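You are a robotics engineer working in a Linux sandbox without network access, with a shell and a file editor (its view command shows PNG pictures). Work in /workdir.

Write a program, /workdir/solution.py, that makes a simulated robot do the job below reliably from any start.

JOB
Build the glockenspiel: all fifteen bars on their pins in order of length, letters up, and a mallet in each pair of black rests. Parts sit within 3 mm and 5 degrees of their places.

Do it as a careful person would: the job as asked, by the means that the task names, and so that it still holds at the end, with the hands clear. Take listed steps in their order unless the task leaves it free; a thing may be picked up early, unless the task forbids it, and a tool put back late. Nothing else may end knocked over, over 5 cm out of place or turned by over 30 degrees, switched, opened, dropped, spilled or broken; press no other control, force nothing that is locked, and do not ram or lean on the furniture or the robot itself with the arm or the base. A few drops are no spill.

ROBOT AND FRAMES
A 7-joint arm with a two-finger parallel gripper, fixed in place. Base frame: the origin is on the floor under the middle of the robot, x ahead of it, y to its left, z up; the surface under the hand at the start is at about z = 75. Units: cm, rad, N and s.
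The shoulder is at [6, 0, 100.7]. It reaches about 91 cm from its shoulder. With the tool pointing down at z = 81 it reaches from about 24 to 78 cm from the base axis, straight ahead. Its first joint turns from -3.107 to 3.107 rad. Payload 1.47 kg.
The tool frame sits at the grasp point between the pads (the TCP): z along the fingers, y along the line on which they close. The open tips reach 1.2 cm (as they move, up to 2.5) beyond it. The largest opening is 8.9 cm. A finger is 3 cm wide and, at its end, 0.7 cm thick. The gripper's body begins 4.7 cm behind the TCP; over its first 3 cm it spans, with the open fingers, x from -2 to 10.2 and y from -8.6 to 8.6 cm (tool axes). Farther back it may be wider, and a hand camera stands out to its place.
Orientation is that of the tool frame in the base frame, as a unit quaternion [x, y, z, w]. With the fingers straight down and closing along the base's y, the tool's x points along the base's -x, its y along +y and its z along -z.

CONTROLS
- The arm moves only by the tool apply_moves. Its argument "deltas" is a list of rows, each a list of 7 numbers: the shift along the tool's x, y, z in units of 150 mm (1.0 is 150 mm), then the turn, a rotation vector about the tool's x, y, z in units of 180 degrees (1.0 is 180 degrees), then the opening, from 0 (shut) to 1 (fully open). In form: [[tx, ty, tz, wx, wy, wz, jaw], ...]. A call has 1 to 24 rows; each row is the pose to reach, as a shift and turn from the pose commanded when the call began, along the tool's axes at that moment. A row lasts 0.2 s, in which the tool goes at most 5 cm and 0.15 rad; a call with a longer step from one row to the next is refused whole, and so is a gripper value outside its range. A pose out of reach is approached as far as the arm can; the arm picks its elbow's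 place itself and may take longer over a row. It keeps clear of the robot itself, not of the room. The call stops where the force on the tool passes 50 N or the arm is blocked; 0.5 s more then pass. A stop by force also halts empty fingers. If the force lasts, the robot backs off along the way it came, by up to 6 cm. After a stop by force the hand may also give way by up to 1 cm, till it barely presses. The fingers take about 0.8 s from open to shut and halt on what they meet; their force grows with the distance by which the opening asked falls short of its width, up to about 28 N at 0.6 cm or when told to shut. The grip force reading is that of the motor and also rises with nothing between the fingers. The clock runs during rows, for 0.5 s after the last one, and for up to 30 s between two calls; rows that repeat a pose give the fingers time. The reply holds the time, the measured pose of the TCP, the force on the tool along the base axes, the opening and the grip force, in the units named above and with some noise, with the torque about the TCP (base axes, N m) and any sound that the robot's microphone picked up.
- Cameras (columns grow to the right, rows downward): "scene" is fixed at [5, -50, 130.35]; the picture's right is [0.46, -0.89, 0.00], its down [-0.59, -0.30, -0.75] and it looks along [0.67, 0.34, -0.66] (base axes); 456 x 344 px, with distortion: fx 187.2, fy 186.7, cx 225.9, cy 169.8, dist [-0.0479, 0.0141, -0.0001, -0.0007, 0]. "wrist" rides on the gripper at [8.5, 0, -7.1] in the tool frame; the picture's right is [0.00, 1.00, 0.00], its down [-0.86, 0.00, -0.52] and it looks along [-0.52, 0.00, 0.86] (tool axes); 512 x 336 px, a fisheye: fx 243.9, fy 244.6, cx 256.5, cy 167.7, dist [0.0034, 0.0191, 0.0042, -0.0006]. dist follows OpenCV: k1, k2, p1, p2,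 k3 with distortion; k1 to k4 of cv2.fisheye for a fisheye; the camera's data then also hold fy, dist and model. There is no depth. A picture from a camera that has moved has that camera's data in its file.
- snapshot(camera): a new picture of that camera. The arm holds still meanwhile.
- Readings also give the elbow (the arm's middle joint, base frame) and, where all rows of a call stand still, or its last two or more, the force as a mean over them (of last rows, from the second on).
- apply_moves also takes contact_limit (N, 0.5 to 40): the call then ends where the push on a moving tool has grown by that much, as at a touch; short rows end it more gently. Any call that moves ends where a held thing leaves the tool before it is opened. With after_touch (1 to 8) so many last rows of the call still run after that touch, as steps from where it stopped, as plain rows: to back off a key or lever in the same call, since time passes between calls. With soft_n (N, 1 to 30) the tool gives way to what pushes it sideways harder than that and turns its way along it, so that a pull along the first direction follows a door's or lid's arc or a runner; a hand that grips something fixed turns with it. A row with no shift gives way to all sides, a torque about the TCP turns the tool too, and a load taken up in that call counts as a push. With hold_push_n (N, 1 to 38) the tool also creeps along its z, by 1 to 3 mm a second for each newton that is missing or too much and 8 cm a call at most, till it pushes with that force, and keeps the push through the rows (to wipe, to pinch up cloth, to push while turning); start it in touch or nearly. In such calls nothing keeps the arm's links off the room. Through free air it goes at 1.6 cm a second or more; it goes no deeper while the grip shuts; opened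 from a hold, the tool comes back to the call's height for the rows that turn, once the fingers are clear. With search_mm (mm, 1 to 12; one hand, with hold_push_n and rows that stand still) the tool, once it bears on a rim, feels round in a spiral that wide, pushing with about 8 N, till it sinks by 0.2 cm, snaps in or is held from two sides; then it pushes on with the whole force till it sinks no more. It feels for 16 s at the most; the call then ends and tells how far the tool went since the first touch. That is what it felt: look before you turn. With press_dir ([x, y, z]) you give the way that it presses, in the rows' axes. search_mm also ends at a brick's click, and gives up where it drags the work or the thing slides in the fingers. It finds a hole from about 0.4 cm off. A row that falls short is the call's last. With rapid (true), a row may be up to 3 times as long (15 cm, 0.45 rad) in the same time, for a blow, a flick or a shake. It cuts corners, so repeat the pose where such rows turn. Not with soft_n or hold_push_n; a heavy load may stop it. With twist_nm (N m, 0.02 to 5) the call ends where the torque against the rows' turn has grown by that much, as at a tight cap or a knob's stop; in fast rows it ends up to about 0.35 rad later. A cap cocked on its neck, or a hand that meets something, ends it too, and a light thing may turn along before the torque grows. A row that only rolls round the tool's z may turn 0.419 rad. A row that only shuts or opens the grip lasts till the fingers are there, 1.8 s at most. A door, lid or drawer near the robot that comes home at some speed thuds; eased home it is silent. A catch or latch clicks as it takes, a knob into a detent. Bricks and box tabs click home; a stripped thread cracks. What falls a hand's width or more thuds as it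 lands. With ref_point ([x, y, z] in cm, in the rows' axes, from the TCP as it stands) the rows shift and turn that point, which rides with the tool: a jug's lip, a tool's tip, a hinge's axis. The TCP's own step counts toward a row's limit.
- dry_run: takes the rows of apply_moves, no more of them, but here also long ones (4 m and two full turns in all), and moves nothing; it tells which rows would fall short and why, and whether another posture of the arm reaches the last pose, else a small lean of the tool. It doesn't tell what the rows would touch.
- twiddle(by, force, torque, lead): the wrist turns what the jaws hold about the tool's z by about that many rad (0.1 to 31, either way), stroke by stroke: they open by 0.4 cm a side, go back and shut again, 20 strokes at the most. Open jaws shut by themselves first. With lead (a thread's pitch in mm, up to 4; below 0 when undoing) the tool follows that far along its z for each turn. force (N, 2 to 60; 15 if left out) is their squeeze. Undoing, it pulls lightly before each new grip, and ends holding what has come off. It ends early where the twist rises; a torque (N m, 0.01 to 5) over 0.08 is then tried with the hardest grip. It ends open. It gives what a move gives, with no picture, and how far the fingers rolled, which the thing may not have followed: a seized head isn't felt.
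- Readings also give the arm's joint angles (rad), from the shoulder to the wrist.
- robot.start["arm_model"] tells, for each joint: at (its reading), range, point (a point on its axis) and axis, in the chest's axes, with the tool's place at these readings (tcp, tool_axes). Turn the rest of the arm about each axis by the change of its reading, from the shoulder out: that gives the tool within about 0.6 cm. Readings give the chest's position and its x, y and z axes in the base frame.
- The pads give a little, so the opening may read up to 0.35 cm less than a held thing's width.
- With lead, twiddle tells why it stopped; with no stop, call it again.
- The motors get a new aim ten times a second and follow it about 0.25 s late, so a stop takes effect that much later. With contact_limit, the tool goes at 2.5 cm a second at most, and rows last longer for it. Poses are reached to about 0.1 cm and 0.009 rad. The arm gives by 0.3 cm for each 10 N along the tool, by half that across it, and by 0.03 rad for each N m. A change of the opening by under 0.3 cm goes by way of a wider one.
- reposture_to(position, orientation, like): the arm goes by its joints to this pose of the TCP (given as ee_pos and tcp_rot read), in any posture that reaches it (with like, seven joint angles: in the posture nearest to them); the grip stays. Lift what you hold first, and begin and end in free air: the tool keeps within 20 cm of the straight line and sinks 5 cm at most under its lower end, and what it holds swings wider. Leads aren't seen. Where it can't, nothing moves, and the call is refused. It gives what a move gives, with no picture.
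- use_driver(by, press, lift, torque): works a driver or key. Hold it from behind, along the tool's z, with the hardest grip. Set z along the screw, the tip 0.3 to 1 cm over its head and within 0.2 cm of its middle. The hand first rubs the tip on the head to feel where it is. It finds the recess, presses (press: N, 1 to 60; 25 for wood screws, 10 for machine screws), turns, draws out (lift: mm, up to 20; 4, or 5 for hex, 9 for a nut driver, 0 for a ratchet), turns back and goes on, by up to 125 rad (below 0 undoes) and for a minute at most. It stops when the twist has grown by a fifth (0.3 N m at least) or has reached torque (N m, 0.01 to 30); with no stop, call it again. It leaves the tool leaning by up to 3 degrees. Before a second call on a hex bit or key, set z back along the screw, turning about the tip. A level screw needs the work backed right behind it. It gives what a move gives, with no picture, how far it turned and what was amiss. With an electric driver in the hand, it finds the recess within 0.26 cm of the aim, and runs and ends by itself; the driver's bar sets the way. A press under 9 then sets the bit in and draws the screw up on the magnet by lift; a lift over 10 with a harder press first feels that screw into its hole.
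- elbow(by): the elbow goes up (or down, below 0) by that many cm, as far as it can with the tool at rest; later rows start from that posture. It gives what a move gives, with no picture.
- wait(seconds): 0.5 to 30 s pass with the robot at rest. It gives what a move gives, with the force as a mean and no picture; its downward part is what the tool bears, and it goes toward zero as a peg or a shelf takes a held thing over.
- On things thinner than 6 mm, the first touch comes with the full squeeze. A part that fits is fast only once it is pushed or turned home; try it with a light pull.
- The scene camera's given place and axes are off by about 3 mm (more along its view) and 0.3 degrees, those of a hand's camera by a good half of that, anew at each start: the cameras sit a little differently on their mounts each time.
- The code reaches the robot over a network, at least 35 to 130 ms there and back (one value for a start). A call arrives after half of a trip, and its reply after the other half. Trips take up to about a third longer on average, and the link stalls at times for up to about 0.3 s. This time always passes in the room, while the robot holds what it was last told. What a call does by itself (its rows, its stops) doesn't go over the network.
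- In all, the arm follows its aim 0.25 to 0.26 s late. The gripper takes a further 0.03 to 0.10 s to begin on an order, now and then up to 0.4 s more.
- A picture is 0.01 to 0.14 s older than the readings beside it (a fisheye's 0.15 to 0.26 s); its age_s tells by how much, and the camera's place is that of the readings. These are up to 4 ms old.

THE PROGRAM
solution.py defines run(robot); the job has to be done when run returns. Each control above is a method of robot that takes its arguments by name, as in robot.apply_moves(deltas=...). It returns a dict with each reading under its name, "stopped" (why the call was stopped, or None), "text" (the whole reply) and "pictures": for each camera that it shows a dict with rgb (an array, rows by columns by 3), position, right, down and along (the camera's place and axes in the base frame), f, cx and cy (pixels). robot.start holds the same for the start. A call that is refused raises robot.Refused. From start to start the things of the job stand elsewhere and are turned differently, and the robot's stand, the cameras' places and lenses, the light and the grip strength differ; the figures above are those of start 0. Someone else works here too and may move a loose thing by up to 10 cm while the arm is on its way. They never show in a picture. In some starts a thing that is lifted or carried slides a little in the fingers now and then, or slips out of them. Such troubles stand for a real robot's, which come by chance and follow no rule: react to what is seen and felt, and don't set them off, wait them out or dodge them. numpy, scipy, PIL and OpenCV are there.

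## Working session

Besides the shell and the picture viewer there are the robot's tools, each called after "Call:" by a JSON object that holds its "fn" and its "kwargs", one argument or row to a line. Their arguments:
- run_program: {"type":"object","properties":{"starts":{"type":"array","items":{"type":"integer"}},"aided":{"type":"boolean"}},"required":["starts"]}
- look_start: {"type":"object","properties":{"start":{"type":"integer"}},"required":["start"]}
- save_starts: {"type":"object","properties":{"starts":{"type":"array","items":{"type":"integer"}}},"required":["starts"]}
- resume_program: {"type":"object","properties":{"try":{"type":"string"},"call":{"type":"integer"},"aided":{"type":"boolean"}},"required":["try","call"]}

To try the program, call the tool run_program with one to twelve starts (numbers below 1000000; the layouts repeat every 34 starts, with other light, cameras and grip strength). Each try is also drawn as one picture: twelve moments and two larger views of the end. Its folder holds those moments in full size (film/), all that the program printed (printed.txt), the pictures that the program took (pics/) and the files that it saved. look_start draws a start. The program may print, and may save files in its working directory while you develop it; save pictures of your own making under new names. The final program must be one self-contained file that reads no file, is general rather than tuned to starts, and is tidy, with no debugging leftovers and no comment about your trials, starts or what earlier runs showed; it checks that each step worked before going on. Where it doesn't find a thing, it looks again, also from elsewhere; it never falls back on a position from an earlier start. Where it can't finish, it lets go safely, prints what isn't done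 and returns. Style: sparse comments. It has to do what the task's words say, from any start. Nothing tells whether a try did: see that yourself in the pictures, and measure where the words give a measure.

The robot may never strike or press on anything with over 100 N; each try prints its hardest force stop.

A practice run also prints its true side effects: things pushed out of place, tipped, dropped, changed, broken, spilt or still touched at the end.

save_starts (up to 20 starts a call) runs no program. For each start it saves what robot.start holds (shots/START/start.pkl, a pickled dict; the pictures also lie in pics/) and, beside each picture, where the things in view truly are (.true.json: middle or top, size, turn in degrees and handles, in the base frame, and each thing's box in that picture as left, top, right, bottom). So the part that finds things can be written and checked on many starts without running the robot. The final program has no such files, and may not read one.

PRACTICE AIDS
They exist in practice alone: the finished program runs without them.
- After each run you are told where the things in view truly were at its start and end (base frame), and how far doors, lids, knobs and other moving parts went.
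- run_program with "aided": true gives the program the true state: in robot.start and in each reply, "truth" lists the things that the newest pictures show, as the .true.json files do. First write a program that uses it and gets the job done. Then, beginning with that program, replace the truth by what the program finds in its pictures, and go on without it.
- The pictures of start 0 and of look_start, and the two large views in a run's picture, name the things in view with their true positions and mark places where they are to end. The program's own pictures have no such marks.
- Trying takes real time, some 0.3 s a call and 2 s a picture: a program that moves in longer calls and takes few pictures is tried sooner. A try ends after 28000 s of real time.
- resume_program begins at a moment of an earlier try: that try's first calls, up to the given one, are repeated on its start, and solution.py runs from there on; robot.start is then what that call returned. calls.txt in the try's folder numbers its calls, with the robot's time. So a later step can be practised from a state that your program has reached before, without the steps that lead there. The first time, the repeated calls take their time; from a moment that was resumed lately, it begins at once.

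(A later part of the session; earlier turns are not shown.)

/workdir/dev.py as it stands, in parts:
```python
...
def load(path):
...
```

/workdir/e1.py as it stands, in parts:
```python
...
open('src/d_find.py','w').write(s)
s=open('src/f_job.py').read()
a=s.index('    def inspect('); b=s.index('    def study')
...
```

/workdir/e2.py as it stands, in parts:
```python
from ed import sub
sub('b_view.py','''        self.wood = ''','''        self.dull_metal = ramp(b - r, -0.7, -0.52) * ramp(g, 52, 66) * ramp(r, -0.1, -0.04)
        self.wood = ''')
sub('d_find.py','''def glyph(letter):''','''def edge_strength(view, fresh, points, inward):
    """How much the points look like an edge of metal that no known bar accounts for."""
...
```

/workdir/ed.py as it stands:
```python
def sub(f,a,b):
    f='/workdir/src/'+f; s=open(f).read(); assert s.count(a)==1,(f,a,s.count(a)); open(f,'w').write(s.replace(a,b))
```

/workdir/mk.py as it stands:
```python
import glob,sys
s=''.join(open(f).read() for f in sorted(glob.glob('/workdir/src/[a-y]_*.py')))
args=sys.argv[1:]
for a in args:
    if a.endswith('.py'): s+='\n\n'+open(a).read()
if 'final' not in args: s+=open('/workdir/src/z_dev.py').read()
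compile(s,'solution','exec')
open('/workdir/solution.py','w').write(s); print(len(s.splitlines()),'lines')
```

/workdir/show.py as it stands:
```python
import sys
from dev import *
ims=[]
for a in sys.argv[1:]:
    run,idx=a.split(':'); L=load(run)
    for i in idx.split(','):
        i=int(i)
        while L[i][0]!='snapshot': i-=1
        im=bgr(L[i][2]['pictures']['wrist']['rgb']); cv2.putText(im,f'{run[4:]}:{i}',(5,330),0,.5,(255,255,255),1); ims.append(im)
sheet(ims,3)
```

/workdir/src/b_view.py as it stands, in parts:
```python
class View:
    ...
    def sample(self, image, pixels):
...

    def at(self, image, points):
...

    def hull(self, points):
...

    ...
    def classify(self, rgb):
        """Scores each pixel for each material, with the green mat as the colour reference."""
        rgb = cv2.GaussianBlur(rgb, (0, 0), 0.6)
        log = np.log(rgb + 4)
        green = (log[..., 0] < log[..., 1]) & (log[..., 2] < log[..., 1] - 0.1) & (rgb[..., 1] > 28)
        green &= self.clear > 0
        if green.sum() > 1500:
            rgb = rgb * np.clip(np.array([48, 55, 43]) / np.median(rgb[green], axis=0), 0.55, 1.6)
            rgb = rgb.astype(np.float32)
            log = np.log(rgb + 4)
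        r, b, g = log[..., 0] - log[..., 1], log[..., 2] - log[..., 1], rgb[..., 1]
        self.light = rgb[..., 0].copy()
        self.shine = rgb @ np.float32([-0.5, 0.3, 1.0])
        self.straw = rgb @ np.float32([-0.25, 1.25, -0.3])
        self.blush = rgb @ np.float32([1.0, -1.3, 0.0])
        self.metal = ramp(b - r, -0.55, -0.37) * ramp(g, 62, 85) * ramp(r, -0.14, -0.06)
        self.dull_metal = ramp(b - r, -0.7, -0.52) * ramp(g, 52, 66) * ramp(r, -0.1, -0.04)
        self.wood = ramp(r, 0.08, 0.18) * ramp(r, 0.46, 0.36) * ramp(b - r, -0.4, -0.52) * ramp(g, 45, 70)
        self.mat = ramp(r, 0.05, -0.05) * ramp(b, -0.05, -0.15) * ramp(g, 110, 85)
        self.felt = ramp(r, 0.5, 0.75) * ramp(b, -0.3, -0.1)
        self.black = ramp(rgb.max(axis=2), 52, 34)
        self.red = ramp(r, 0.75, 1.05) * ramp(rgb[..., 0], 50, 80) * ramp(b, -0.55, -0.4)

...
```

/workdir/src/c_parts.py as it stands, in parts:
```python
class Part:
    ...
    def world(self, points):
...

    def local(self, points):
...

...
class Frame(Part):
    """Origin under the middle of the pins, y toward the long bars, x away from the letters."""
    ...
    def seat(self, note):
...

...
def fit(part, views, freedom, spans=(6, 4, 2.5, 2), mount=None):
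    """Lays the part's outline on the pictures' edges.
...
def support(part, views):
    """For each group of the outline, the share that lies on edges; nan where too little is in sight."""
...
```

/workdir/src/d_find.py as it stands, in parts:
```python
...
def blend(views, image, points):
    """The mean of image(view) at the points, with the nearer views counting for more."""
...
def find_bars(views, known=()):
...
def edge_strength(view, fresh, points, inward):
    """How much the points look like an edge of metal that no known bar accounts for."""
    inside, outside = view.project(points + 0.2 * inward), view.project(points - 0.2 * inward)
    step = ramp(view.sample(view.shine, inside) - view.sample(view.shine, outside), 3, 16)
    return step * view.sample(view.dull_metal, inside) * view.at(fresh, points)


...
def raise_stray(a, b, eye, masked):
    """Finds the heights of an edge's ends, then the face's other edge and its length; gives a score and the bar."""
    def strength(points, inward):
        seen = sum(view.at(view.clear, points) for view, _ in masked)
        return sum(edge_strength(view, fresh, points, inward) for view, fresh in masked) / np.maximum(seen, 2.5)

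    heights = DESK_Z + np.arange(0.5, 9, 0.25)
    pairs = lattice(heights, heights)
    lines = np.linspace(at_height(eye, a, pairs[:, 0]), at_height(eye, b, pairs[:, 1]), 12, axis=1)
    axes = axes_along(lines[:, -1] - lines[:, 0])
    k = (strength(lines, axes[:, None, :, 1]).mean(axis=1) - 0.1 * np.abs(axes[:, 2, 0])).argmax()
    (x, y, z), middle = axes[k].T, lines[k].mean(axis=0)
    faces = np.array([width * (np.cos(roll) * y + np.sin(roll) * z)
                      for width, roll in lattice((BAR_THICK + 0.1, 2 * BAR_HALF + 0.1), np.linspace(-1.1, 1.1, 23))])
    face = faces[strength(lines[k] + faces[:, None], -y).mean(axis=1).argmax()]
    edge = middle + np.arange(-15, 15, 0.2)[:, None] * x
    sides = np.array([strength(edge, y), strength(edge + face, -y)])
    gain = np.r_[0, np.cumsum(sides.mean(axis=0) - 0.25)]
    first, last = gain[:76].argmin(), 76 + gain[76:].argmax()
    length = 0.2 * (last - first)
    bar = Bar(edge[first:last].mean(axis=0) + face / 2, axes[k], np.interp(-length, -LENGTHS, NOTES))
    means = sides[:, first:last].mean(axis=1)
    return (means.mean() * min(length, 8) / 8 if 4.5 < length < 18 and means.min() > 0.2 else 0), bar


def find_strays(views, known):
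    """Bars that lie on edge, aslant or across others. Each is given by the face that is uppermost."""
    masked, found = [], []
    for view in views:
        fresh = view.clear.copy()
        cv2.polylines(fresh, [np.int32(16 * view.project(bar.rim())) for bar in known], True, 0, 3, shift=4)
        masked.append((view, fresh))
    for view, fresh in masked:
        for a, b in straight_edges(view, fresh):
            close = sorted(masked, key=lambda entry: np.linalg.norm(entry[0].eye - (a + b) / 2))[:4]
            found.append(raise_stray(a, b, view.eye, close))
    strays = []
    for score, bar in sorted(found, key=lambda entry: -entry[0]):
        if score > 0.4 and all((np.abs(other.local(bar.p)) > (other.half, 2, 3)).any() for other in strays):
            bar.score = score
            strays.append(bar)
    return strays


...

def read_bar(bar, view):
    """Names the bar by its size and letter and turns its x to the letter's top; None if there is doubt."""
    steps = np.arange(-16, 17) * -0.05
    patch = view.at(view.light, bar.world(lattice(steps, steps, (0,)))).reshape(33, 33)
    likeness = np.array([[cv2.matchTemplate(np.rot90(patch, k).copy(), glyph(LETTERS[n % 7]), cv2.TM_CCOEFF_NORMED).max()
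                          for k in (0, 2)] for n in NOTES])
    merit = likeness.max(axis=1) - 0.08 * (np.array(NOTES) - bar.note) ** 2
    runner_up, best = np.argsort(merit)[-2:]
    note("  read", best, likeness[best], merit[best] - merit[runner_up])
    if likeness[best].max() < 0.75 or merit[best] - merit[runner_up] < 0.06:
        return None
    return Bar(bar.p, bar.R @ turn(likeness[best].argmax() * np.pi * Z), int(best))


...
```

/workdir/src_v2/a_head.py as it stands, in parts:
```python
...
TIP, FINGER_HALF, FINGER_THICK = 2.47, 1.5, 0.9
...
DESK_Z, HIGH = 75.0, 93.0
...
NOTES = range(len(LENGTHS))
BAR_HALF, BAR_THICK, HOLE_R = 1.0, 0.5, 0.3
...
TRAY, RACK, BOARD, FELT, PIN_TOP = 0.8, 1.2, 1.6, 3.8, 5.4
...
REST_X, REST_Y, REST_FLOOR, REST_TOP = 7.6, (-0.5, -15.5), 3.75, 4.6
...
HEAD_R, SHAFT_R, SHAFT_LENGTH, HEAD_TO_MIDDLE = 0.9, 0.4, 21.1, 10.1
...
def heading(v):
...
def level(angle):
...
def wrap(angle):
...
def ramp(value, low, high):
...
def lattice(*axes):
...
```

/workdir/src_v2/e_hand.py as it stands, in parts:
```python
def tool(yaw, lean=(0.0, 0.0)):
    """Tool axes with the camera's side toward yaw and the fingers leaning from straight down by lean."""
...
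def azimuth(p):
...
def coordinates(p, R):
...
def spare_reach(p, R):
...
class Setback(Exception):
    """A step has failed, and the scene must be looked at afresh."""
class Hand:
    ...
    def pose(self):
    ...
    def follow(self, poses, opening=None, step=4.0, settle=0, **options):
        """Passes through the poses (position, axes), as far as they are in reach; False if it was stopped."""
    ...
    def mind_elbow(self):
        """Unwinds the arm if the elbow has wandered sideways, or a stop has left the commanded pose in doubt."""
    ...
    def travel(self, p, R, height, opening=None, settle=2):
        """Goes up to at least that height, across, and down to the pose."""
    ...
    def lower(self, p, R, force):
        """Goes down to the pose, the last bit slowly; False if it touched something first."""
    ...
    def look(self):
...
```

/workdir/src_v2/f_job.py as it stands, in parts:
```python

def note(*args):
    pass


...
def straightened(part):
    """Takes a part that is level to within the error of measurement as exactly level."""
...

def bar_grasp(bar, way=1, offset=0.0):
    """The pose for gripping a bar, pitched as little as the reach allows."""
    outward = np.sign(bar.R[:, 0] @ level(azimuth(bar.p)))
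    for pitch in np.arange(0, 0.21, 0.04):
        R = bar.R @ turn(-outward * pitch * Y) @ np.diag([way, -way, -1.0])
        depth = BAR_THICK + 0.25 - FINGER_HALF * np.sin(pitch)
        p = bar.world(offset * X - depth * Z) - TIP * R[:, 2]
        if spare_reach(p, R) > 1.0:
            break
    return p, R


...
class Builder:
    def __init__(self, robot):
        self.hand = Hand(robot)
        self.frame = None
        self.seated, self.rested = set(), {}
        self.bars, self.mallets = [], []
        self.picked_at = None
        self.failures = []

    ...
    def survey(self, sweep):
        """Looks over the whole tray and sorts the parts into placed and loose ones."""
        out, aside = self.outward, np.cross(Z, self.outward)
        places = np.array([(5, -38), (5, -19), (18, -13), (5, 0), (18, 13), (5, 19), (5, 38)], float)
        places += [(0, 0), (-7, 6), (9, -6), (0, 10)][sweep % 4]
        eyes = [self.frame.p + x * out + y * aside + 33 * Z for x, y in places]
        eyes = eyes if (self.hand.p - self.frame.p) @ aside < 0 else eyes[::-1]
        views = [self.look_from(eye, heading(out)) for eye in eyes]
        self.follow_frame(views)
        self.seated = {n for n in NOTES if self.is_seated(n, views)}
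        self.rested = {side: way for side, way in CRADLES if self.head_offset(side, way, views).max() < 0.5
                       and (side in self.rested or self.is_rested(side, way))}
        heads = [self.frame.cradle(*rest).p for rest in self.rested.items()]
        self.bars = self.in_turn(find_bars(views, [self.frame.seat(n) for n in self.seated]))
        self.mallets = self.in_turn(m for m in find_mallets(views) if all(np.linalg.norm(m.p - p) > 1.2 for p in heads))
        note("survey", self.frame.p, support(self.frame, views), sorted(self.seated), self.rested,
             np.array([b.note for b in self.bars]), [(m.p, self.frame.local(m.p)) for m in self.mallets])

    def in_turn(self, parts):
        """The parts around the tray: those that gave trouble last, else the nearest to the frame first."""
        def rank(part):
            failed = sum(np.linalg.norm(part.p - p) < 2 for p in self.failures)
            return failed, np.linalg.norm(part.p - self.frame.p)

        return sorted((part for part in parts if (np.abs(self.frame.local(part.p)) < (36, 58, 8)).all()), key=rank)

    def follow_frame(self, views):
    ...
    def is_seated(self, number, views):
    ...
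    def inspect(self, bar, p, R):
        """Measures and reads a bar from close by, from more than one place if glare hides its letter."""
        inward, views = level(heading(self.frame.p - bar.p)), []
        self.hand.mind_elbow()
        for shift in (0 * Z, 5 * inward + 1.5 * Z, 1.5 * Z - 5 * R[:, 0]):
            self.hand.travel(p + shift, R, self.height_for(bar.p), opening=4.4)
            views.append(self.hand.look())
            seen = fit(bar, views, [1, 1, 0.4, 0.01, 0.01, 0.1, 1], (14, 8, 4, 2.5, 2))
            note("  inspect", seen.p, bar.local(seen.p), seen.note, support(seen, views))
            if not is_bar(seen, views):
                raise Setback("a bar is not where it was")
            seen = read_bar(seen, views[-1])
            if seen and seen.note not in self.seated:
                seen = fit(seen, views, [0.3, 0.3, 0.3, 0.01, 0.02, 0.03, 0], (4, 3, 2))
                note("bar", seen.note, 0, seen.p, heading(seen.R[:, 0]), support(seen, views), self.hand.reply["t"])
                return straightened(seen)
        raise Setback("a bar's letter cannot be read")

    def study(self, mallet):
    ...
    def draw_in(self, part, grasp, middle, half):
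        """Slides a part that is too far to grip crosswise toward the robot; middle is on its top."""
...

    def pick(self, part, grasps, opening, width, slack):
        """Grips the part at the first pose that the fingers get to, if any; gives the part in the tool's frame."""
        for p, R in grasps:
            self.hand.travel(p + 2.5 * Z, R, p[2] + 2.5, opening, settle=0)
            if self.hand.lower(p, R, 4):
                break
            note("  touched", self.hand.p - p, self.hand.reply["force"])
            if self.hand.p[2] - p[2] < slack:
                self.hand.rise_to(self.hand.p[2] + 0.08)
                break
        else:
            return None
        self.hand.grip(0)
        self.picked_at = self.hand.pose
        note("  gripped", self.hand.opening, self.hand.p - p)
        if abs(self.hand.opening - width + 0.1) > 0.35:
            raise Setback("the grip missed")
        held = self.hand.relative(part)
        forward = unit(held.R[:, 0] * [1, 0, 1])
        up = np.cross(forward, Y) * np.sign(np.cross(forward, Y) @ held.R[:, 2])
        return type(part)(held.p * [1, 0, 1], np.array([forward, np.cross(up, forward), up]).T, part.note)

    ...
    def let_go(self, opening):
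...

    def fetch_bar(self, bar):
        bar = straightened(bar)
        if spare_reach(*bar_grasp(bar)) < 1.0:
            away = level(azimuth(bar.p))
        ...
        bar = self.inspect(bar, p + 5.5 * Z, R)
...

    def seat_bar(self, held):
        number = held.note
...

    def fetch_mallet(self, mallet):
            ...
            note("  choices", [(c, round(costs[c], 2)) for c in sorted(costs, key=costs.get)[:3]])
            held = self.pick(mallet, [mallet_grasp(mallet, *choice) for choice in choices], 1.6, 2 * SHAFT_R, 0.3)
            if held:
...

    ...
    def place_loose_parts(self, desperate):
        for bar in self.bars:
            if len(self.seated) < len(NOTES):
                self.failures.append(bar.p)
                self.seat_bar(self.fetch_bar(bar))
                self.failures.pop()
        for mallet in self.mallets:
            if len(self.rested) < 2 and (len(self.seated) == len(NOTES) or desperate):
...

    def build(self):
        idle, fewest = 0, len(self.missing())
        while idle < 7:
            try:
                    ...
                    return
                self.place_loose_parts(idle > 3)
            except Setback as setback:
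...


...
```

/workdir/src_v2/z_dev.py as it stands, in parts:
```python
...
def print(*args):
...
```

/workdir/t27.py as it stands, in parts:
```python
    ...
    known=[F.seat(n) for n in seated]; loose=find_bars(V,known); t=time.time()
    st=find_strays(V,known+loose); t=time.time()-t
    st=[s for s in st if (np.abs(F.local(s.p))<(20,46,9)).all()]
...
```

```bash
cd /workdir; cat > e3.py <<'E'
from ed import sub
sub('b_view.py','''        self.dull_metal = ramp(b - r, -0.7, -0.52) * ramp(g, 52, 66) * ramp(r, -0.1, -0.04)
''','')
sub('d_find.py','step * view.sample(view.dull_metal, inside) *','step * ramp(view.sample(view.metal, inside), 0, 0.4) *')
sub('d_find.py','''    means = sides[:, first:last].mean(axis=1)
    return (means.mean() * min(length, 8) / 8 if 4.5 < length < 18 and means.min() > 0.2 else 0), bar
''','''    means = sides[:, first:last].mean(axis=1)
    metal = blend([view for view, _ in masked], lambda v: v.metal, edge[first:last] + face / 2).mean()
    return means.mean() * min(length / 8, 1) * (4.5 < length < 18 and means.min() > 0.2 and metal > 0.65), bar
''')
E
python e3.py; sed -i 's/    st=find_strays(V,known+loose);/    loose=[b for b in loose if b.R[2,2]>.98 and (np.abs(F.local(b.p))[:2]>(10,20)).any()]; st=find_strays(V,[F.seat(n) for n in NOTES]+loose);/' t27.py; python t27.py 015 0:86 0:176 0:256 0:336 0:741 1:82 1:152 1:201 1:257 1:700 2:75 2:302 4:212 4:258 4:235
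```

```text
('0', 86) 3 11 0.9s [0.49 [ 2.9 -6.3  6. ] L8.0 p-0.14]
('0', 176) 5 8 0.8s [0.81 [ -0.1 -13.5   4.7] L11.8 p0.00] [0.66 [ 2.9 -6.6  5.9] L9.4 p0.00]
('0', 256) 6 7 1.1s [0.79 [ -0.1 -13.4   4.7] L12.0 p0.00] [0.57 [ 3.  -6.4  6. ] L9.4 p0.00]
('0', 336) 6 5 1.1s [0.68 [ 2.9 -6.6  5.8] L9.4 p0.00] [0.65 [ 10.2 -27.7   1.1] L9.6 p-0.15] [0.65 [ -0.1 -13.4   4.7] L12.0 p0.00]
('0', 741) 11 1 0.9s
('1', 82) 1 13 0.7s [0.69 [-1.  10.8  4.7] L14.2 p-0.02]
('1', 152) 4 9 1.2s [0.98 [-1.  13.6  4.5] L11.4 p0.00] [0.68 [-1.1 10.8  4.9] L14.2 p0.00]
('1', 201) 5 7 1.1s [0.72 [-1.1 10.8  4.7] L14.0 p-0.02] [0.54 [-0.6 -1.3  4.8] L11.8 p-0.03]
('1', 257) 7 6 1.0s [0.62 [-0.1 10.8  4.4] L11.8 p0.00] [0.61 [-0.6 -1.3  5. ] L11.8 p-0.03]
('1', 700) 11 2 0.9s [0.60 [-0.4 -1.1  5.2] L11.4 p-0.02] [0.49 [-1.6 10.1  5.1] L13.4 p-0.06]
('2', 75) 2 12 0.6s [0.57 [ 8.7 15.8  4. ] L9.6 p-0.46]
('2', 302) 11 0 0.7s [0.99 [  8.4 -31.6   1.6] L9.0 p-0.21] [0.76 [11.2 16.   3.2] L8.0 p0.06] [0.74 [  4.2 -11.5   4.3] L10.8 p-0.36]
('4', 212) 12 2 0.9s [0.59 [-3.4 -7.9  6.6] L9.4 p0.13]
('4', 258) 12 1 0.8s [0.51 [1.9 1.2 5.2] L10.6 p0.00] [0.42 [ 0.7 -7.5  4.4] L8.0 p0.05]
('4', 235) 12 1 0.8s [0.59 [1.7 1.3 4.7] L11.0 p0.02] [0.55 [-0.6 -8.2  6.3] L14.4 p0.04]
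```

View /workdir/v/o.png

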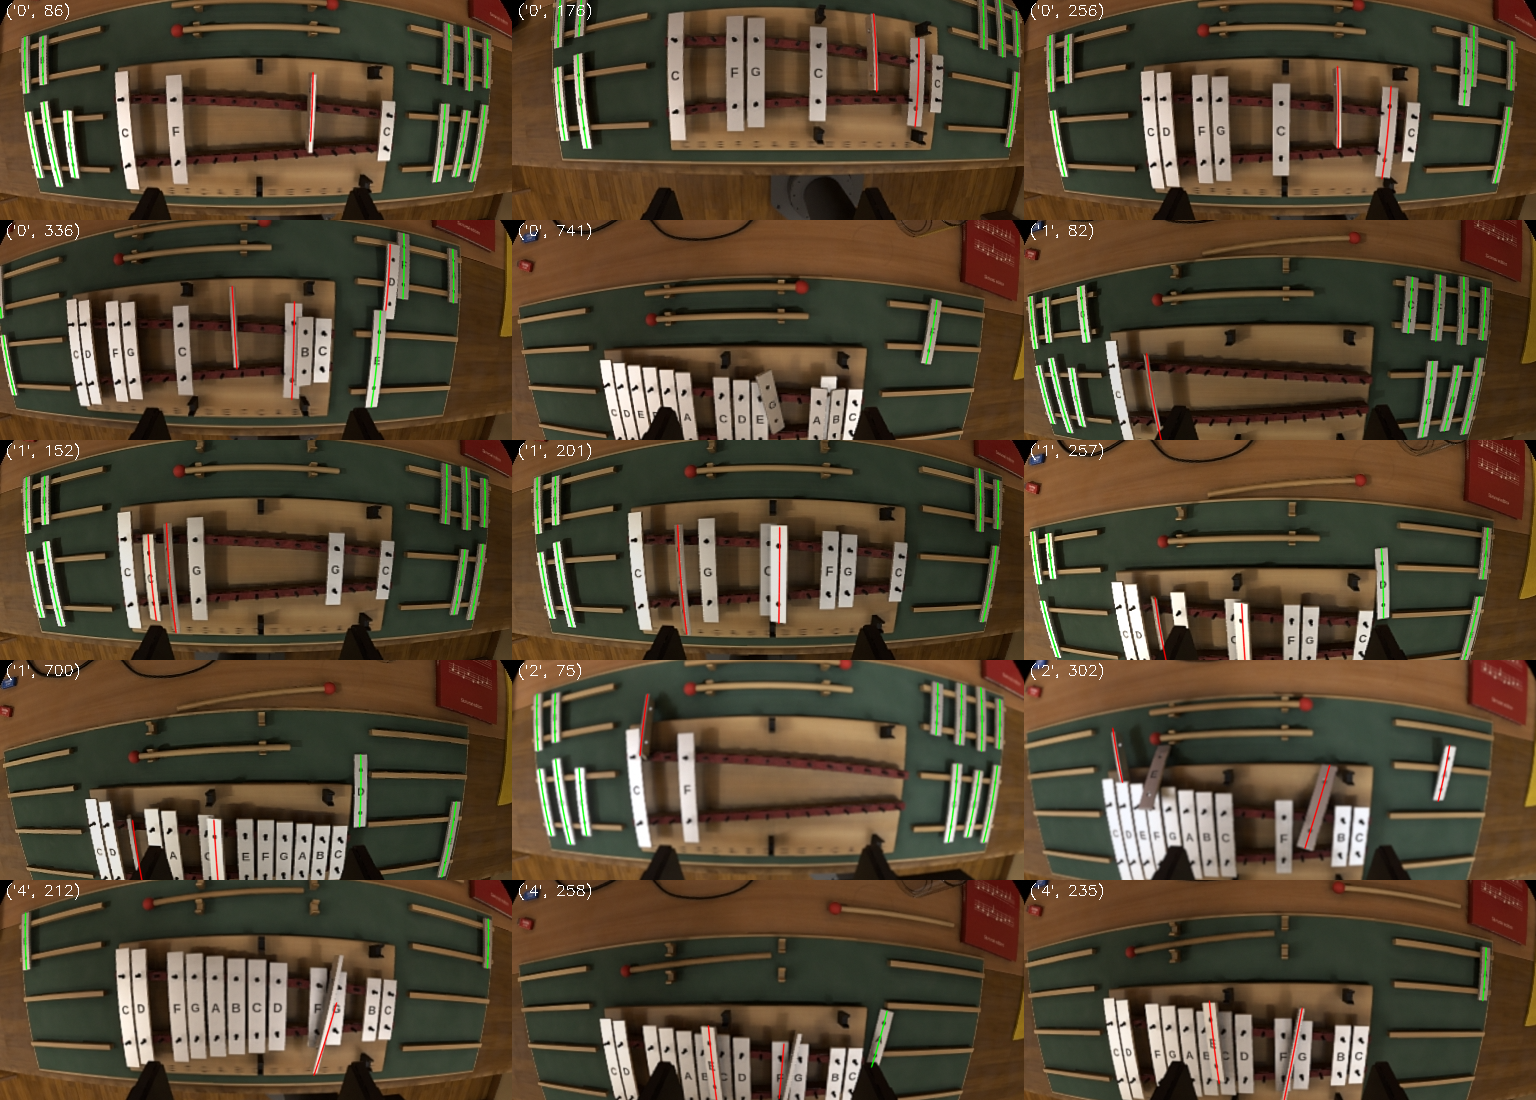

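```bash
cd /workdir; cat > e4.py <<'E'
from ed import sub
sub('d_find.py','''            bar.score = score
''','')
sub('f_job.py','''        self.bars, self.mallets = [], []
''','''        self.bars, self.strays, self.mallets = [], [], []
        self.homes, self.once_seated = {}, set()
''')
sub('f_job.py','''        self.seated = {n for n in NOTES if self.is_seated(n, views)}
''','''        self.once_seated |= self.seated
        self.seated = {n for n in NOTES if self.is_seated(n, views)}
''')
sub('f_job.py','''        self.bars = self.in_turn(find_bars(views, [self.frame.seat(n) for n in self.seated]))
''','''        self.sort_bars(views)
''')
sub('f_job.py','''    def in_turn(self, parts):
        """The parts around the tray: those that gave trouble last, else the nearest to the frame first."""
        def rank(part):
            failed = sum(np.linalg.norm(part.p - p) < 2 for p in self.failures)
            return failed, np.linalg.norm(part.p - self.frame.p)

        return sorted((part for part in parts if (np.abs(self.frame.local(part.p)) < (36, 58, 8)).all()), key=rank)
''','''    def sort_bars(self, views):
        """Tells the bars that lie flat beside the frame from the strays, which lie on it or askew."""
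        loose = self.in_turn(find_bars(views, [self.frame.seat(n) for n in self.seated]))
        self.bars = [bar for bar in loose if bar.R[2, 2] > 0.985 and not self.within(bar, 10, 20)]
        self.strays = []
        if len(self.seated) + len(self.bars) < len(NOTES):
            known = self.bars + [self.frame.seat(n) for n in self.seated | self.once_seated]
            strays = [bar for bar in find_strays(views, known) if self.within(bar, 22, 46)]
            strays += [bar for bar in loose if bar not in self.bars]
            self.strays = sorted(strays, key=lambda bar: (self.tries(bar), -round(2 * bar.p[2])))
            note("strays", [(self.frame.local(b.p), 2 * b.half, b.R[2]) for b in self.strays])

    def within(self, part, x, y):
        return (np.abs(self.frame.local(part.p)) < (x, y, 9)).all()

    def tries(self, part):
        return sum(np.linalg.norm(part.p - p) < 2 for p in self.failures)

    def in_turn(self, parts):
        """The parts around the tray: those that gave trouble last, else the top and nearest ones first."""
        def rank(part):
            return self.tries(part), self.frame.local(part.p)[2] < RACK + 1, np.linalg.norm(part.p - self.frame.p)

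        return sorted((part for part in parts if self.within(part, 36, 58)), key=rank)
''')
sub('f_job.py','''        """Measures and reads a bar from close by, from more than one place if glare hides its letter."""''',
'''        """Measures and reads a bar from close by, from several places if need be; tells if it is face up."""''')
sub('f_job.py','''            seen = read_bar(seen, views[-1])
            if seen and seen.note not in self.seated:
                seen = fit(seen, views, [0.3, 0.3, 0.3, 0.01, 0.02, 0.03, 0], (4, 3, 2))
                note("bar", seen.note, 0, seen.p, heading(seen.R[:, 0]), support(seen, views), self.hand.reply["t"])
                return straightened(seen)
        raise Setback("a bar's letter cannot be read")
''','''            named = read_bar(seen, views[-1])
            if named and named.note not in self.seated:
                named = fit(named, views, [0.3, 0.3, 0.3, 0.01, 0.02, 0.03, 0], (4, 3, 2))
                note("bar", named.note, 0, named.p, heading(named.R[:, 0]), support(named, views), self.hand.reply["t"])
                return straightened(named), True
        note("  ink", [ink(seen, view) for view in views])
        if max(ink(seen, view) for view in views) > 0.15:
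            raise Setback("a bar's letter cannot be read")
        return straightened(seen), False
''')
sub('d_find.py','''def read_bar(bar, view):
    """Names the bar by its size and letter and turns its x to the letter's top; None if there is doubt."""
    steps = np.arange(-16, 17) * -0.05
    patch = view.at(view.light, bar.world(lattice(steps, steps, (0,)))).reshape(33, 33)
''','''def letter_patch(bar, view):
    steps = np.arange(-16, 17) * -0.05
    return view.at(view.light, bar.world(lattice(steps, steps, (0,)))).reshape(33, 33)


def ink(bar, view):
    """How much darker than the metal the place of the letter gets."""
    patch = letter_patch(bar, view)[5:-5, 5:-5]
    return 1 - patch.min() / np.median(patch)


def read_bar(bar, view):
    """Names the bar by its size and letter and turns its x to the letter's top; None if there is doubt."""
    patch = letter_patch(bar, view)
''')
sub('f_job.py','''    def pick(self, part, grasps, opening, width, slack):''','''    def pick(self, part, grasps, opening, widths, slack):''')
sub('f_job.py','''        if abs(self.hand.opening - width + 0.1) > 0.35:
''','''        if not min(widths) - 0.35 < self.hand.opening < max(widths) + 0.25:
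''')
sub('f_job.py','''1.6, 2 * SHAFT_R, 0.3)''','''1.6, [2 * SHAFT_R], 0.3)''')
s=open('src/f_job.py').read()
a=s.index('    def fetch_bar('); b=s.index('    def seat_bar')
s=s[:a]+'''    def home_for(self, bar):
        """A free place on the racks, best of all the one that this bar came from."""
        def is_free(home):
            return all((np.abs(home.local(other.hull())) > (home.half + 1.5, 2.4, 9)).any(axis=1).all()
                       for other in self.bars + self.strays if np.linalg.norm(other.p - bar.p) > 2)

        free = [home for home in self.homes.values() if is_free(home)]
        if not free:
            raise Setback("there is no room on the racks")
        return min(free, key=lambda home: (home.note in self.seated, abs(home.note - bar.note)))

    def take_home(self, bar):
        """Grips a stray bar from above, clear of the pins, and lays it flat on the racks."""
        home, R = self.home_for(bar), tool(heading(outbound(bar)))
        posts = self.frame.world(np.vstack([Frame.PINS, Frame.RESTS + REST_TOP * Z]))

        def cost(spot):
            x, y, z = np.abs((posts - spot) @ R).T
            return np.linalg.norm(spot - bar.p) + 10 * ((x < 2) & (y < 3) & (z < 2)).sum()

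        spots = sorted(bar.world(np.linspace(-1, 1, 11)[:, None] * (bar.half - 1) * X), key=cost)
        grasps = [(spot + (TIP - 0.75) * Z, R) for spot in spots[:5]]
        self.hand.mind_elbow()
        self.hand.travel(bar.p + 9 * Z, R, HIGH, opening=3.2, settle=0)
        held = self.pick(bar, grasps, 3.2, [BAR_THICK + 0.1, 2 * BAR_HALF], 0.45)
        if not (held and self.hand.follow([(self.hand.aim[:3] + 2.5 * Z, R)], step=0.5, contact_limit=8)):
            raise Setback("a stray bar cannot be lifted")
        along = outbound(home)
        R = tool(heading(along), np.clip(held.R[2, 0] * np.sign(held.R[0, 0]), -0.45, 0.45) * along[:2])
        p = home.p - R @ held.p
        self.hand.travel(p + 4.5 * Z, R, HIGH, settle=0)
        self.hand.lower(p, R, 3)
        note("  laid", self.hand.p - p, self.hand.opening)
        if self.hand.opening < 1.3:
            aside = home.R[:, 1] * np.sign(home.R[:, 1] @ (home.p - self.frame.p))
            self.hand.follow([(self.hand.aim[:3] + 0.1 * Z, R)], 4.4, settle=2)
            self.hand.follow([(self.hand.aim[:3] + 3.5 * aside, R)], step=0.7, contact_limit=5)
        self.let_go(4.4)

    def turn_over(self, bar):
        """Hangs a bar from one end, stands it on the other, and lays it over as it pivots between the pads."""
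        if abs(self.frame.local(bar.p)[2] - RACK - BAR_THICK) > 0.5:
            return self.take_home(bar)
        home, arm = self.home_for(bar), 2 * bar.half - 1.1
        grasps = [(bar.p + (bar.half - 1.1) * end - 0.9 * Z, tool(heading(end), -0.4 * end[:2]))
                  for end in (outbound(bar), -outbound(bar))]
        held = self.pick(bar, [roomiest([(tip - TIP * R[:, 2], R) for tip, R in grasps])], 3.2, [2 * BAR_HALF], 0.6)
        if not held:
            raise Setback("a bar cannot be gripped")
        end = held.world(np.array([-np.sign(held.R[0, 0]) * held.half, 0, -BAR_THICK / 2]))
        hangs = [(home.p + held.half * way - (RACK + BAR_THICK) * Z, tool(heading(way), 1.35 * way[:2]))
                 for way in (outbound(home), -outbound(home))]
        p, R = roomiest([(foot - R @ end, R) for foot, R in hangs])
        way, foot = level(heading(R[:, 2])), p + R @ end
        self.hand.travel(p + 3 * Z, R, p[2] + 7, settle=0)
        self.hand.lower(p - 0.7 * Z, R, 3)
        note("  stood", self.hand.p - p, self.hand.reply["stopped"], self.hand.reply["joint angles"])
        if DEV: self.hand.look()
        arc = []
        for share in np.linspace(0, 1, 21)[1:]:
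            R, angle = tool(heading(way), (1.35 - 0.75 * share) * way[:2]), 0.18 + 1.39 * share
            pinch = foot + arm * (np.cos(angle) * Z - np.sin(angle) * way) + 1.6 * ramp(share, 0.5, 1) * Z
            arc.append((pinch - (TIP - 0.5) * R[:, 2], R))
        self.hand.follow(arc, hold_push_n=5, press_dir=(-Z @ self.hand.pose[1]).tolist())
        note("  laid over", self.hand.p - arc[-1][0], self.hand.reply["text"], self.hand.opening)
        if DEV: self.hand.look()
        self.hand.aim, self.hand.astray = coordinates(self.hand.p, self.hand.R), True
        self.let_go(4.4)

    def fetch_bar(self, bar):
        """Takes up a bar and gives it in the tool's frame; None if it had to be turned over first."""
        bar = straightened(bar)
        if spare_reach(*bar_grasp(bar)) < 1.0:
            away = level(azimuth(bar.p))
            bar, _ = self.inspect(bar, bar.p - 6 * away + 7 * Z, tool(heading(away), 0.6 * away[:2]))
            bar = self.draw_in(bar, bar_grasp, bar.p, BAR_HALF)
        p, R = bar_grasp(bar, np.sign(bar.R[:, 0] @ outbound(bar)))
        bar, face_up = self.inspect(bar, p + 5.5 * Z, R)
        if not face_up:
            return self.turn_over(bar)
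        places = (bar, self.frame.seat(bar.note))
        way = min((1, -1), key=lambda w: max(abs(wrap(heading(w * b.R[:, 0]) - azimuth(b.p))) for b in places))
        grasps = [bar_grasp(bar, way, share * (bar.half - 1)) for share in (0, 0.4, -0.4, 0.8, -0.8)]
        held = self.pick(bar, [grasp for grasp in grasps if spare_reach(*grasp) > 0.3], 3.2, [2 * BAR_HALF], 0.5)
        if not held:
            raise Setback("a bar cannot be gripped")
        self.homes.setdefault(bar.note, bar)
        return held

'''+s[b:]
s=s.replace('''def bar_grasp(''','''def outbound(part):
    """The level direction along the part that leads away from the robot."""
    return level(heading(part.R[:, 0] * np.copysign(1, part.R[:, 0] @ level(azimuth(part.p)))))


def roomiest(poses):
    """The first of the poses that is neither too far nor too near for the arm."""
    return max(poses, key=lambda pose: min(spare_reach(*pose), 42 - spare_reach(*pose), 3))


def bar_grasp(''')
s=s.replace('''def note(*args):''','''DEV = True


def note(*args):''')
s=s.replace('''        for bar in self.bars:
            if len(self.seated) < len(NOTES):
                self.failures.append(bar.p)
                self.seat_bar(self.fetch_bar(bar))
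                self.failures.pop()
''','''        if self.strays and self.tries(self.strays[0]) < 3:
            self.failures.append(self.strays[0].p)
            return self.take_home(self.strays[0])
        while self.bars and len(self.seated) < len(NOTES):
            self.failures.append(self.bars[0].p)
            held = self.fetch_bar(self.bars[0])
            if held:
                self.seat_bar(held)
                self.failures.pop()
            self.bars.pop(0)
''')
s=s.replace('while idle < 7:','while idle < 10:').replace('self.place_loose_parts(idle > 3)','self.place_loose_parts(idle > 6)')
open('src/f_job.py','w').write(s)
E
python e4.py
cat > x4.py <<'E'
_fetch = Builder.fetch_bar
_flipped = set()


def _fetch_and_flip(self, bar):
    """Dev: turns some bars face down, so that the program has to turn them back."""
    n = int(round(bar.note))
    if n not in _flipped and len(_flipped) < 6:
        _flipped.add(n)
        p, R = bar_grasp(straightened(bar), np.sign(bar.R[:, 0] @ outbound(bar)))
        bar, up = self.inspect(straightened(bar), p + 5.5 * Z, R)
        self.homes.setdefault(bar.note, bar)
        note("!! FLIP", n)
        self.turn_over(bar)
        self.hand.look()
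        raise Setback("flipped on purpose")
    if len(_flipped) >= 6 and len(self.seated) >= 6:
        raise SystemExit
    return _fetch(self, bar)


Builder.fetch_bar = _fetch_and_flip
_run0 = run


def run(robot):
    with contextlib.suppress(SystemExit):
        _run0(robot)
E
sed -i 's/len(_flipped) < 6/len(_flipped) < 4/; s/len(_flipped) >= 6 and len(self.seated) >= 6/len(_flipped) >= 4/' x4.py; python mk.py x4.py
```

```text
1371 lines
```

Call:
{"fn": "run_program", "kwargs": {
  "starts": [0]
}}

```text
start 0: the program ran to its end; ended at 196 s after 138 calls; force stops 0; side effects: none; picture: runs/016_start0/film.png
truly, at the start (base frame, cm): glockenspiel frame middle [45.8, 18.0, 78.5], turned -90.0 degrees; chime bar middle [44.1, -7.0, 77.2], turned -93.0 degrees; chime bar middle [44.1, 53.2, 77.2], turned -88.0 degrees; chime bar middle [44.1, -22.3, 77.2], turned -90.0 degrees; chime bar middle [44.1, 43.0, 77.2], turned -92.0 degrees; chime bar middle [44.1, -12.1, 77.2], turned -87.0 degrees; chime bar middle [44.1, 58.3, 77.2], turned -89.0 degrees; chime bar middle [44.1, -17.2, 77.2], turned -91.0 degrees; chime bar middle [44.1, 48.1, 77.2], turned -93.0 degrees; chime bar middle [58.6, -17.2, 77.2], turned -88.0 degrees; chime bar middle [58.6, 58.3, 77.2], turned -90.0 degrees; chime bar middle [58.6, -12.1, 77.2], turned -92.0 degrees; chime bar middle [58.6, 43.0, 77.2], turned -87.0 degrees; chime bar middle [58.6, -22.3, 77.2], turned -89.0 degrees; chime bar middle [58.6, 53.2, 77.2], turned -91.0 degrees; chime bar middle [58.6, -7.0, 77.2], turned -93.0 degrees
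truly, at the end (base frame, cm): glockenspiel frame middle [45.8, 18.0, 78.5], turned -90.0 degrees; chime bar middle [46.0, -7.0, 77.2], turned -93.0 degrees; chime bar middle [44.1, 53.2, 77.2], turned -88.0 degrees; chime bar middle [44.1, -22.3, 77.2], turned -90.0 degrees; chime bar middle [44.2, 42.9, 77.2], turned 88.0 degrees; chime bar middle [44.1, -12.1, 77.2], turned -87.0 degrees; chime bar middle [44.1, 58.3, 77.2], turned -89.0 degrees; chime bar middle [44.1, -17.2, 77.2], turned -91.0 degrees; chime bar middle [44.1, 48.1, 77.2], turned -93.0 degrees; chime bar middle [58.6, -17.2, 77.2], turned -88.0 degrees; chime bar middle [58.6, 58.3, 77.2], turned -90.0 degrees; chime bar middle [58.6, -12.1, 77.2], turned -92.0 degrees; chime bar middle [59.5, 43.1, 77.2], turned 93.0 degrees; chime bar middle [58.6, -22.3, 77.2], turned -89.0 degrees; chime bar middle [58.6, 53.2, 77.2], turned -91.0 degrees; chime bar middle [58.6, -7.0, 77.2], turned -93.0 degrees
Setback: stopped in row 8: the held thing left the tool; the commanded pose is now the measured one
Setback: flipped on purpose
Setback: there is no room on the racks
Setback: flipped on purpose
```

```bash
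cd /workdir; grep -v -E "seat|rested|read|survey" runs/016_start0/notes.txt | cut -c1-330
```

```text
   2   unwound [ 0.08 -0.   -0.06] [-0.195, -0.194, 0.014, 2.077, -0.002, 1.26, 0.0]
  16 frame [46.36 17.95 75.85] [ 0.03 -0.08  0.05 -0.    0.   -0.  ] [0.94 1.  ]
  32   inspect [44.11 -7.06 77.57] [-0.04 -0.05 -0.04] 0.02 [1. 1. 1. 1.]
  32 bar 0.00 0 [44.1  -7.06 77.55] -0.05 [1. 1. 1. 1.] 44.50
  32 !! FLIP 0
  35   gripped 2.01 [-0.05 -0.03 -0.04]
  36 !! Setback: stopped in row 8: the held thing left the tool; the commanded pose is now the measured one
  39   unwound [ 0.01 -0.01  0.  ] [-0.168, -0.194, 0.005, 2.073, -0.003, 1.264, 0.003]
  55   inspect [44.2  42.96 77.63] [-0.05  0.02  0.01] 3.10 [1. 1. 1. 1.]
  55 bar 3.00 0 [44.16 42.97 77.57] -0.03 [1. 1. 1. 1.] 73.50
  55 !! FLIP 3
  59   gripped 1.99 [ 0.01  0.03 -0.05]
  62   stood [ 0.01  0.03 -0.1 ] stopped in row 9: the force on the tool changed by as much as was asked; the commanded pose now lies on the row's line, as far along as the tool got [0.384, 0.651, 0.855, 2.11, -2.035, 1.545, 2.435]
  64   gap 2.76 True None [0.108, 0.677, 1.103, 2.107, -1.499, 1.096, 2.122]
  64   laid over [ 1.07 -0.02  2.54] t: 98.5
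ee_pos: [38.29, 43.18, 81.65]
tcp_rot: [0.954, -0.015, 0.298, 0.004]
force: [-1.2, 0.5, 1.9]
torque: [0.0, -0.22, 0.01]
opening: 1.99
finger_force: 27.7
joint angles: [0.108, 0.677, 1.103, 2.107, -1.499, 1.096, 2.122]
elbow: [25.43, 6.97, 122.05]
joints allow a turn about the tool's z of: [0.873, -5.061]
chest position: [0.0, -0.01, 100.68]
chest axes: [[1.0, 0.0, 0.0001], [0.0, 1.0, 0.0], [-0.0001, 0.0, 1.0]] 1.99
  68 !! Setback: flipped on purpose
  72   unwound [0.01 0.04 0.  ] [0.857, -0.194, 0.04, 2.073, 0.009, 1.264, -0.007]
  88   inspect [58.62 -7.05 77.54] [ 0.02  0.04 -0.03] 14.03 [1. 1. 1. 1.]
  88 bar 14.00 0 [58.61 -7.05 77.52] -0.05 [1. 1. 1. 1.] 127.10
  88 !! FLIP 14
  88 !! Setback: there is no room on the racks
 106   inspect [58.66 43.01 77.61] [0.01 0.02 0.05] 11.06 [1. 1. 1. 1.]
 106 bar 11.00 0 [58.64 43.01 77.58] 0.05 [1. 1. 1. 1.] 148.10
 106 !! FLIP 11
 109   touched [-0.    0.05  0.35] [-0.7, -0.4, 1.0]
 111   gripped 2.00 [-0.    0.01  0.44]
 114   stood [ 0.01  0.   -0.17] stopped in row 9: the force on the tool changed by as much as was asked; the commanded pose now lies on the row's line, as far along as the tool got [0.759, 0.714, 0.15, 1.826, -2.135, 1.047, 2.564]
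 116   laid over [0.01 0.04 0.25] t: 173.5
ee_pos: [54.02, 42.81, 79.36]
tcp_rot: [0.955, 0.024, 0.296, -0.006]
force: [-1.2, -0.1, 1.3]
torque: [-0.02, -0.15, -0.07]
opening: 2.0
finger_force: 27.9
joint angles: [0.483, 0.66, 0.361, 1.799, -1.293, 0.604, 1.749]
elbow: [24.52, 11.79, 120.78]
joints allow a turn about the tool's z of: [2.793, -4.712]
chest position: [0.0, -0.02, 100.68]
chest axes: [[1.0, 0.0, 0.0001], [0.0, 1.0, 0.0001], [-0.0001, -0.0001, 1.0]] 2.00
 120 !! Setback: flipped on purpose
 124   unwound [-0.02  0.01  0.01] [0.737, -0.195, -0.007, 2.077, -0.003, 1.264, 0.002]
```

```bash
cd /workdir; python show.py 016_start0:63,65,68,115,117,120; python - <<'E'
from dev import *
L=load('016_start0')
for i in (36,64,116): print(L[i][2]['t']-L[i-1][2]['t'] if 't' in L[i-1][2] else '',L[i][2]['ee_pos'],len(L[i][1]['deltas']))
print(L[35][2]['t'],L[36][2]['t'],L[35][2]['ee_pos'])
E
```

```text
2.1000000000000014 [51.23, -7.5, 98.2] 22
 [38.29, 43.18, 81.65] 20
 [54.02, 42.81, 79.36] 20
49.9 52.0 [51.9, -7.51, 78.88]
```

View /workdir/v/o.png

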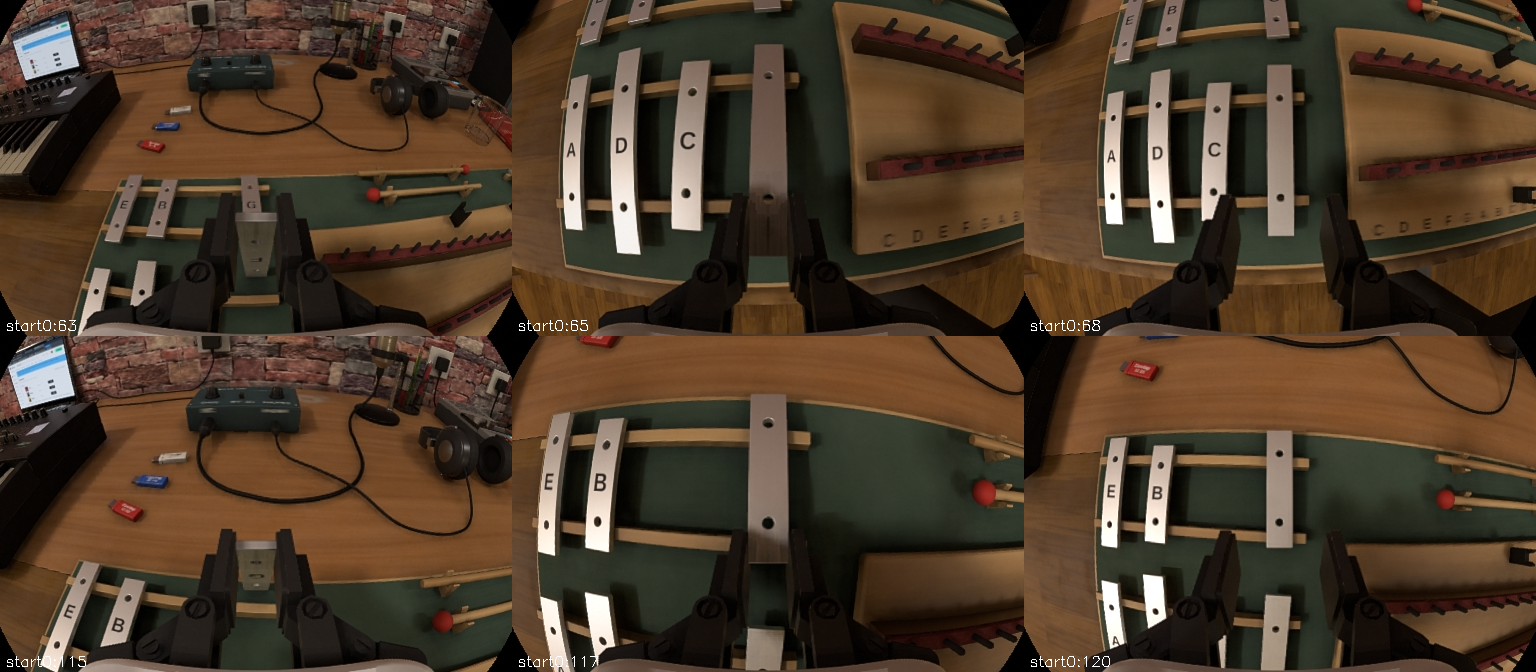

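```bash
cd /workdir; cat > e5.py <<'E'
from ed import sub
sub('f_job.py','(home.half + 1.5, 2.4, 9)','(home.half + 0.3, 2.4, 9)')
sub('f_job.py','''        if DEV: self.hand.look()
        arc = []''','''        arc = []''')
sub('f_job.py','''        note("  laid over", self.hand.p - arc[-1][0], self.hand.reply["text"], self.hand.opening)
        if DEV: self.hand.look()
        self.hand.aim, self.hand.astray = coordinates(self.hand.p, self.hand.R), True
''','''        self.hand.aim, self.hand.astray = coordinates(self.hand.p, self.hand.R), True
        note("  laid over", self.hand.p - arc[-1][0], self.hand.opening)
        self.hand.follow(arc[-1:], step=0.5, contact_limit=5)
''')
sub('f_job.py','DEV = True\n\n\n','')
E
python e5.py; python mk.py x3.py
```

```text
1364 lines
```

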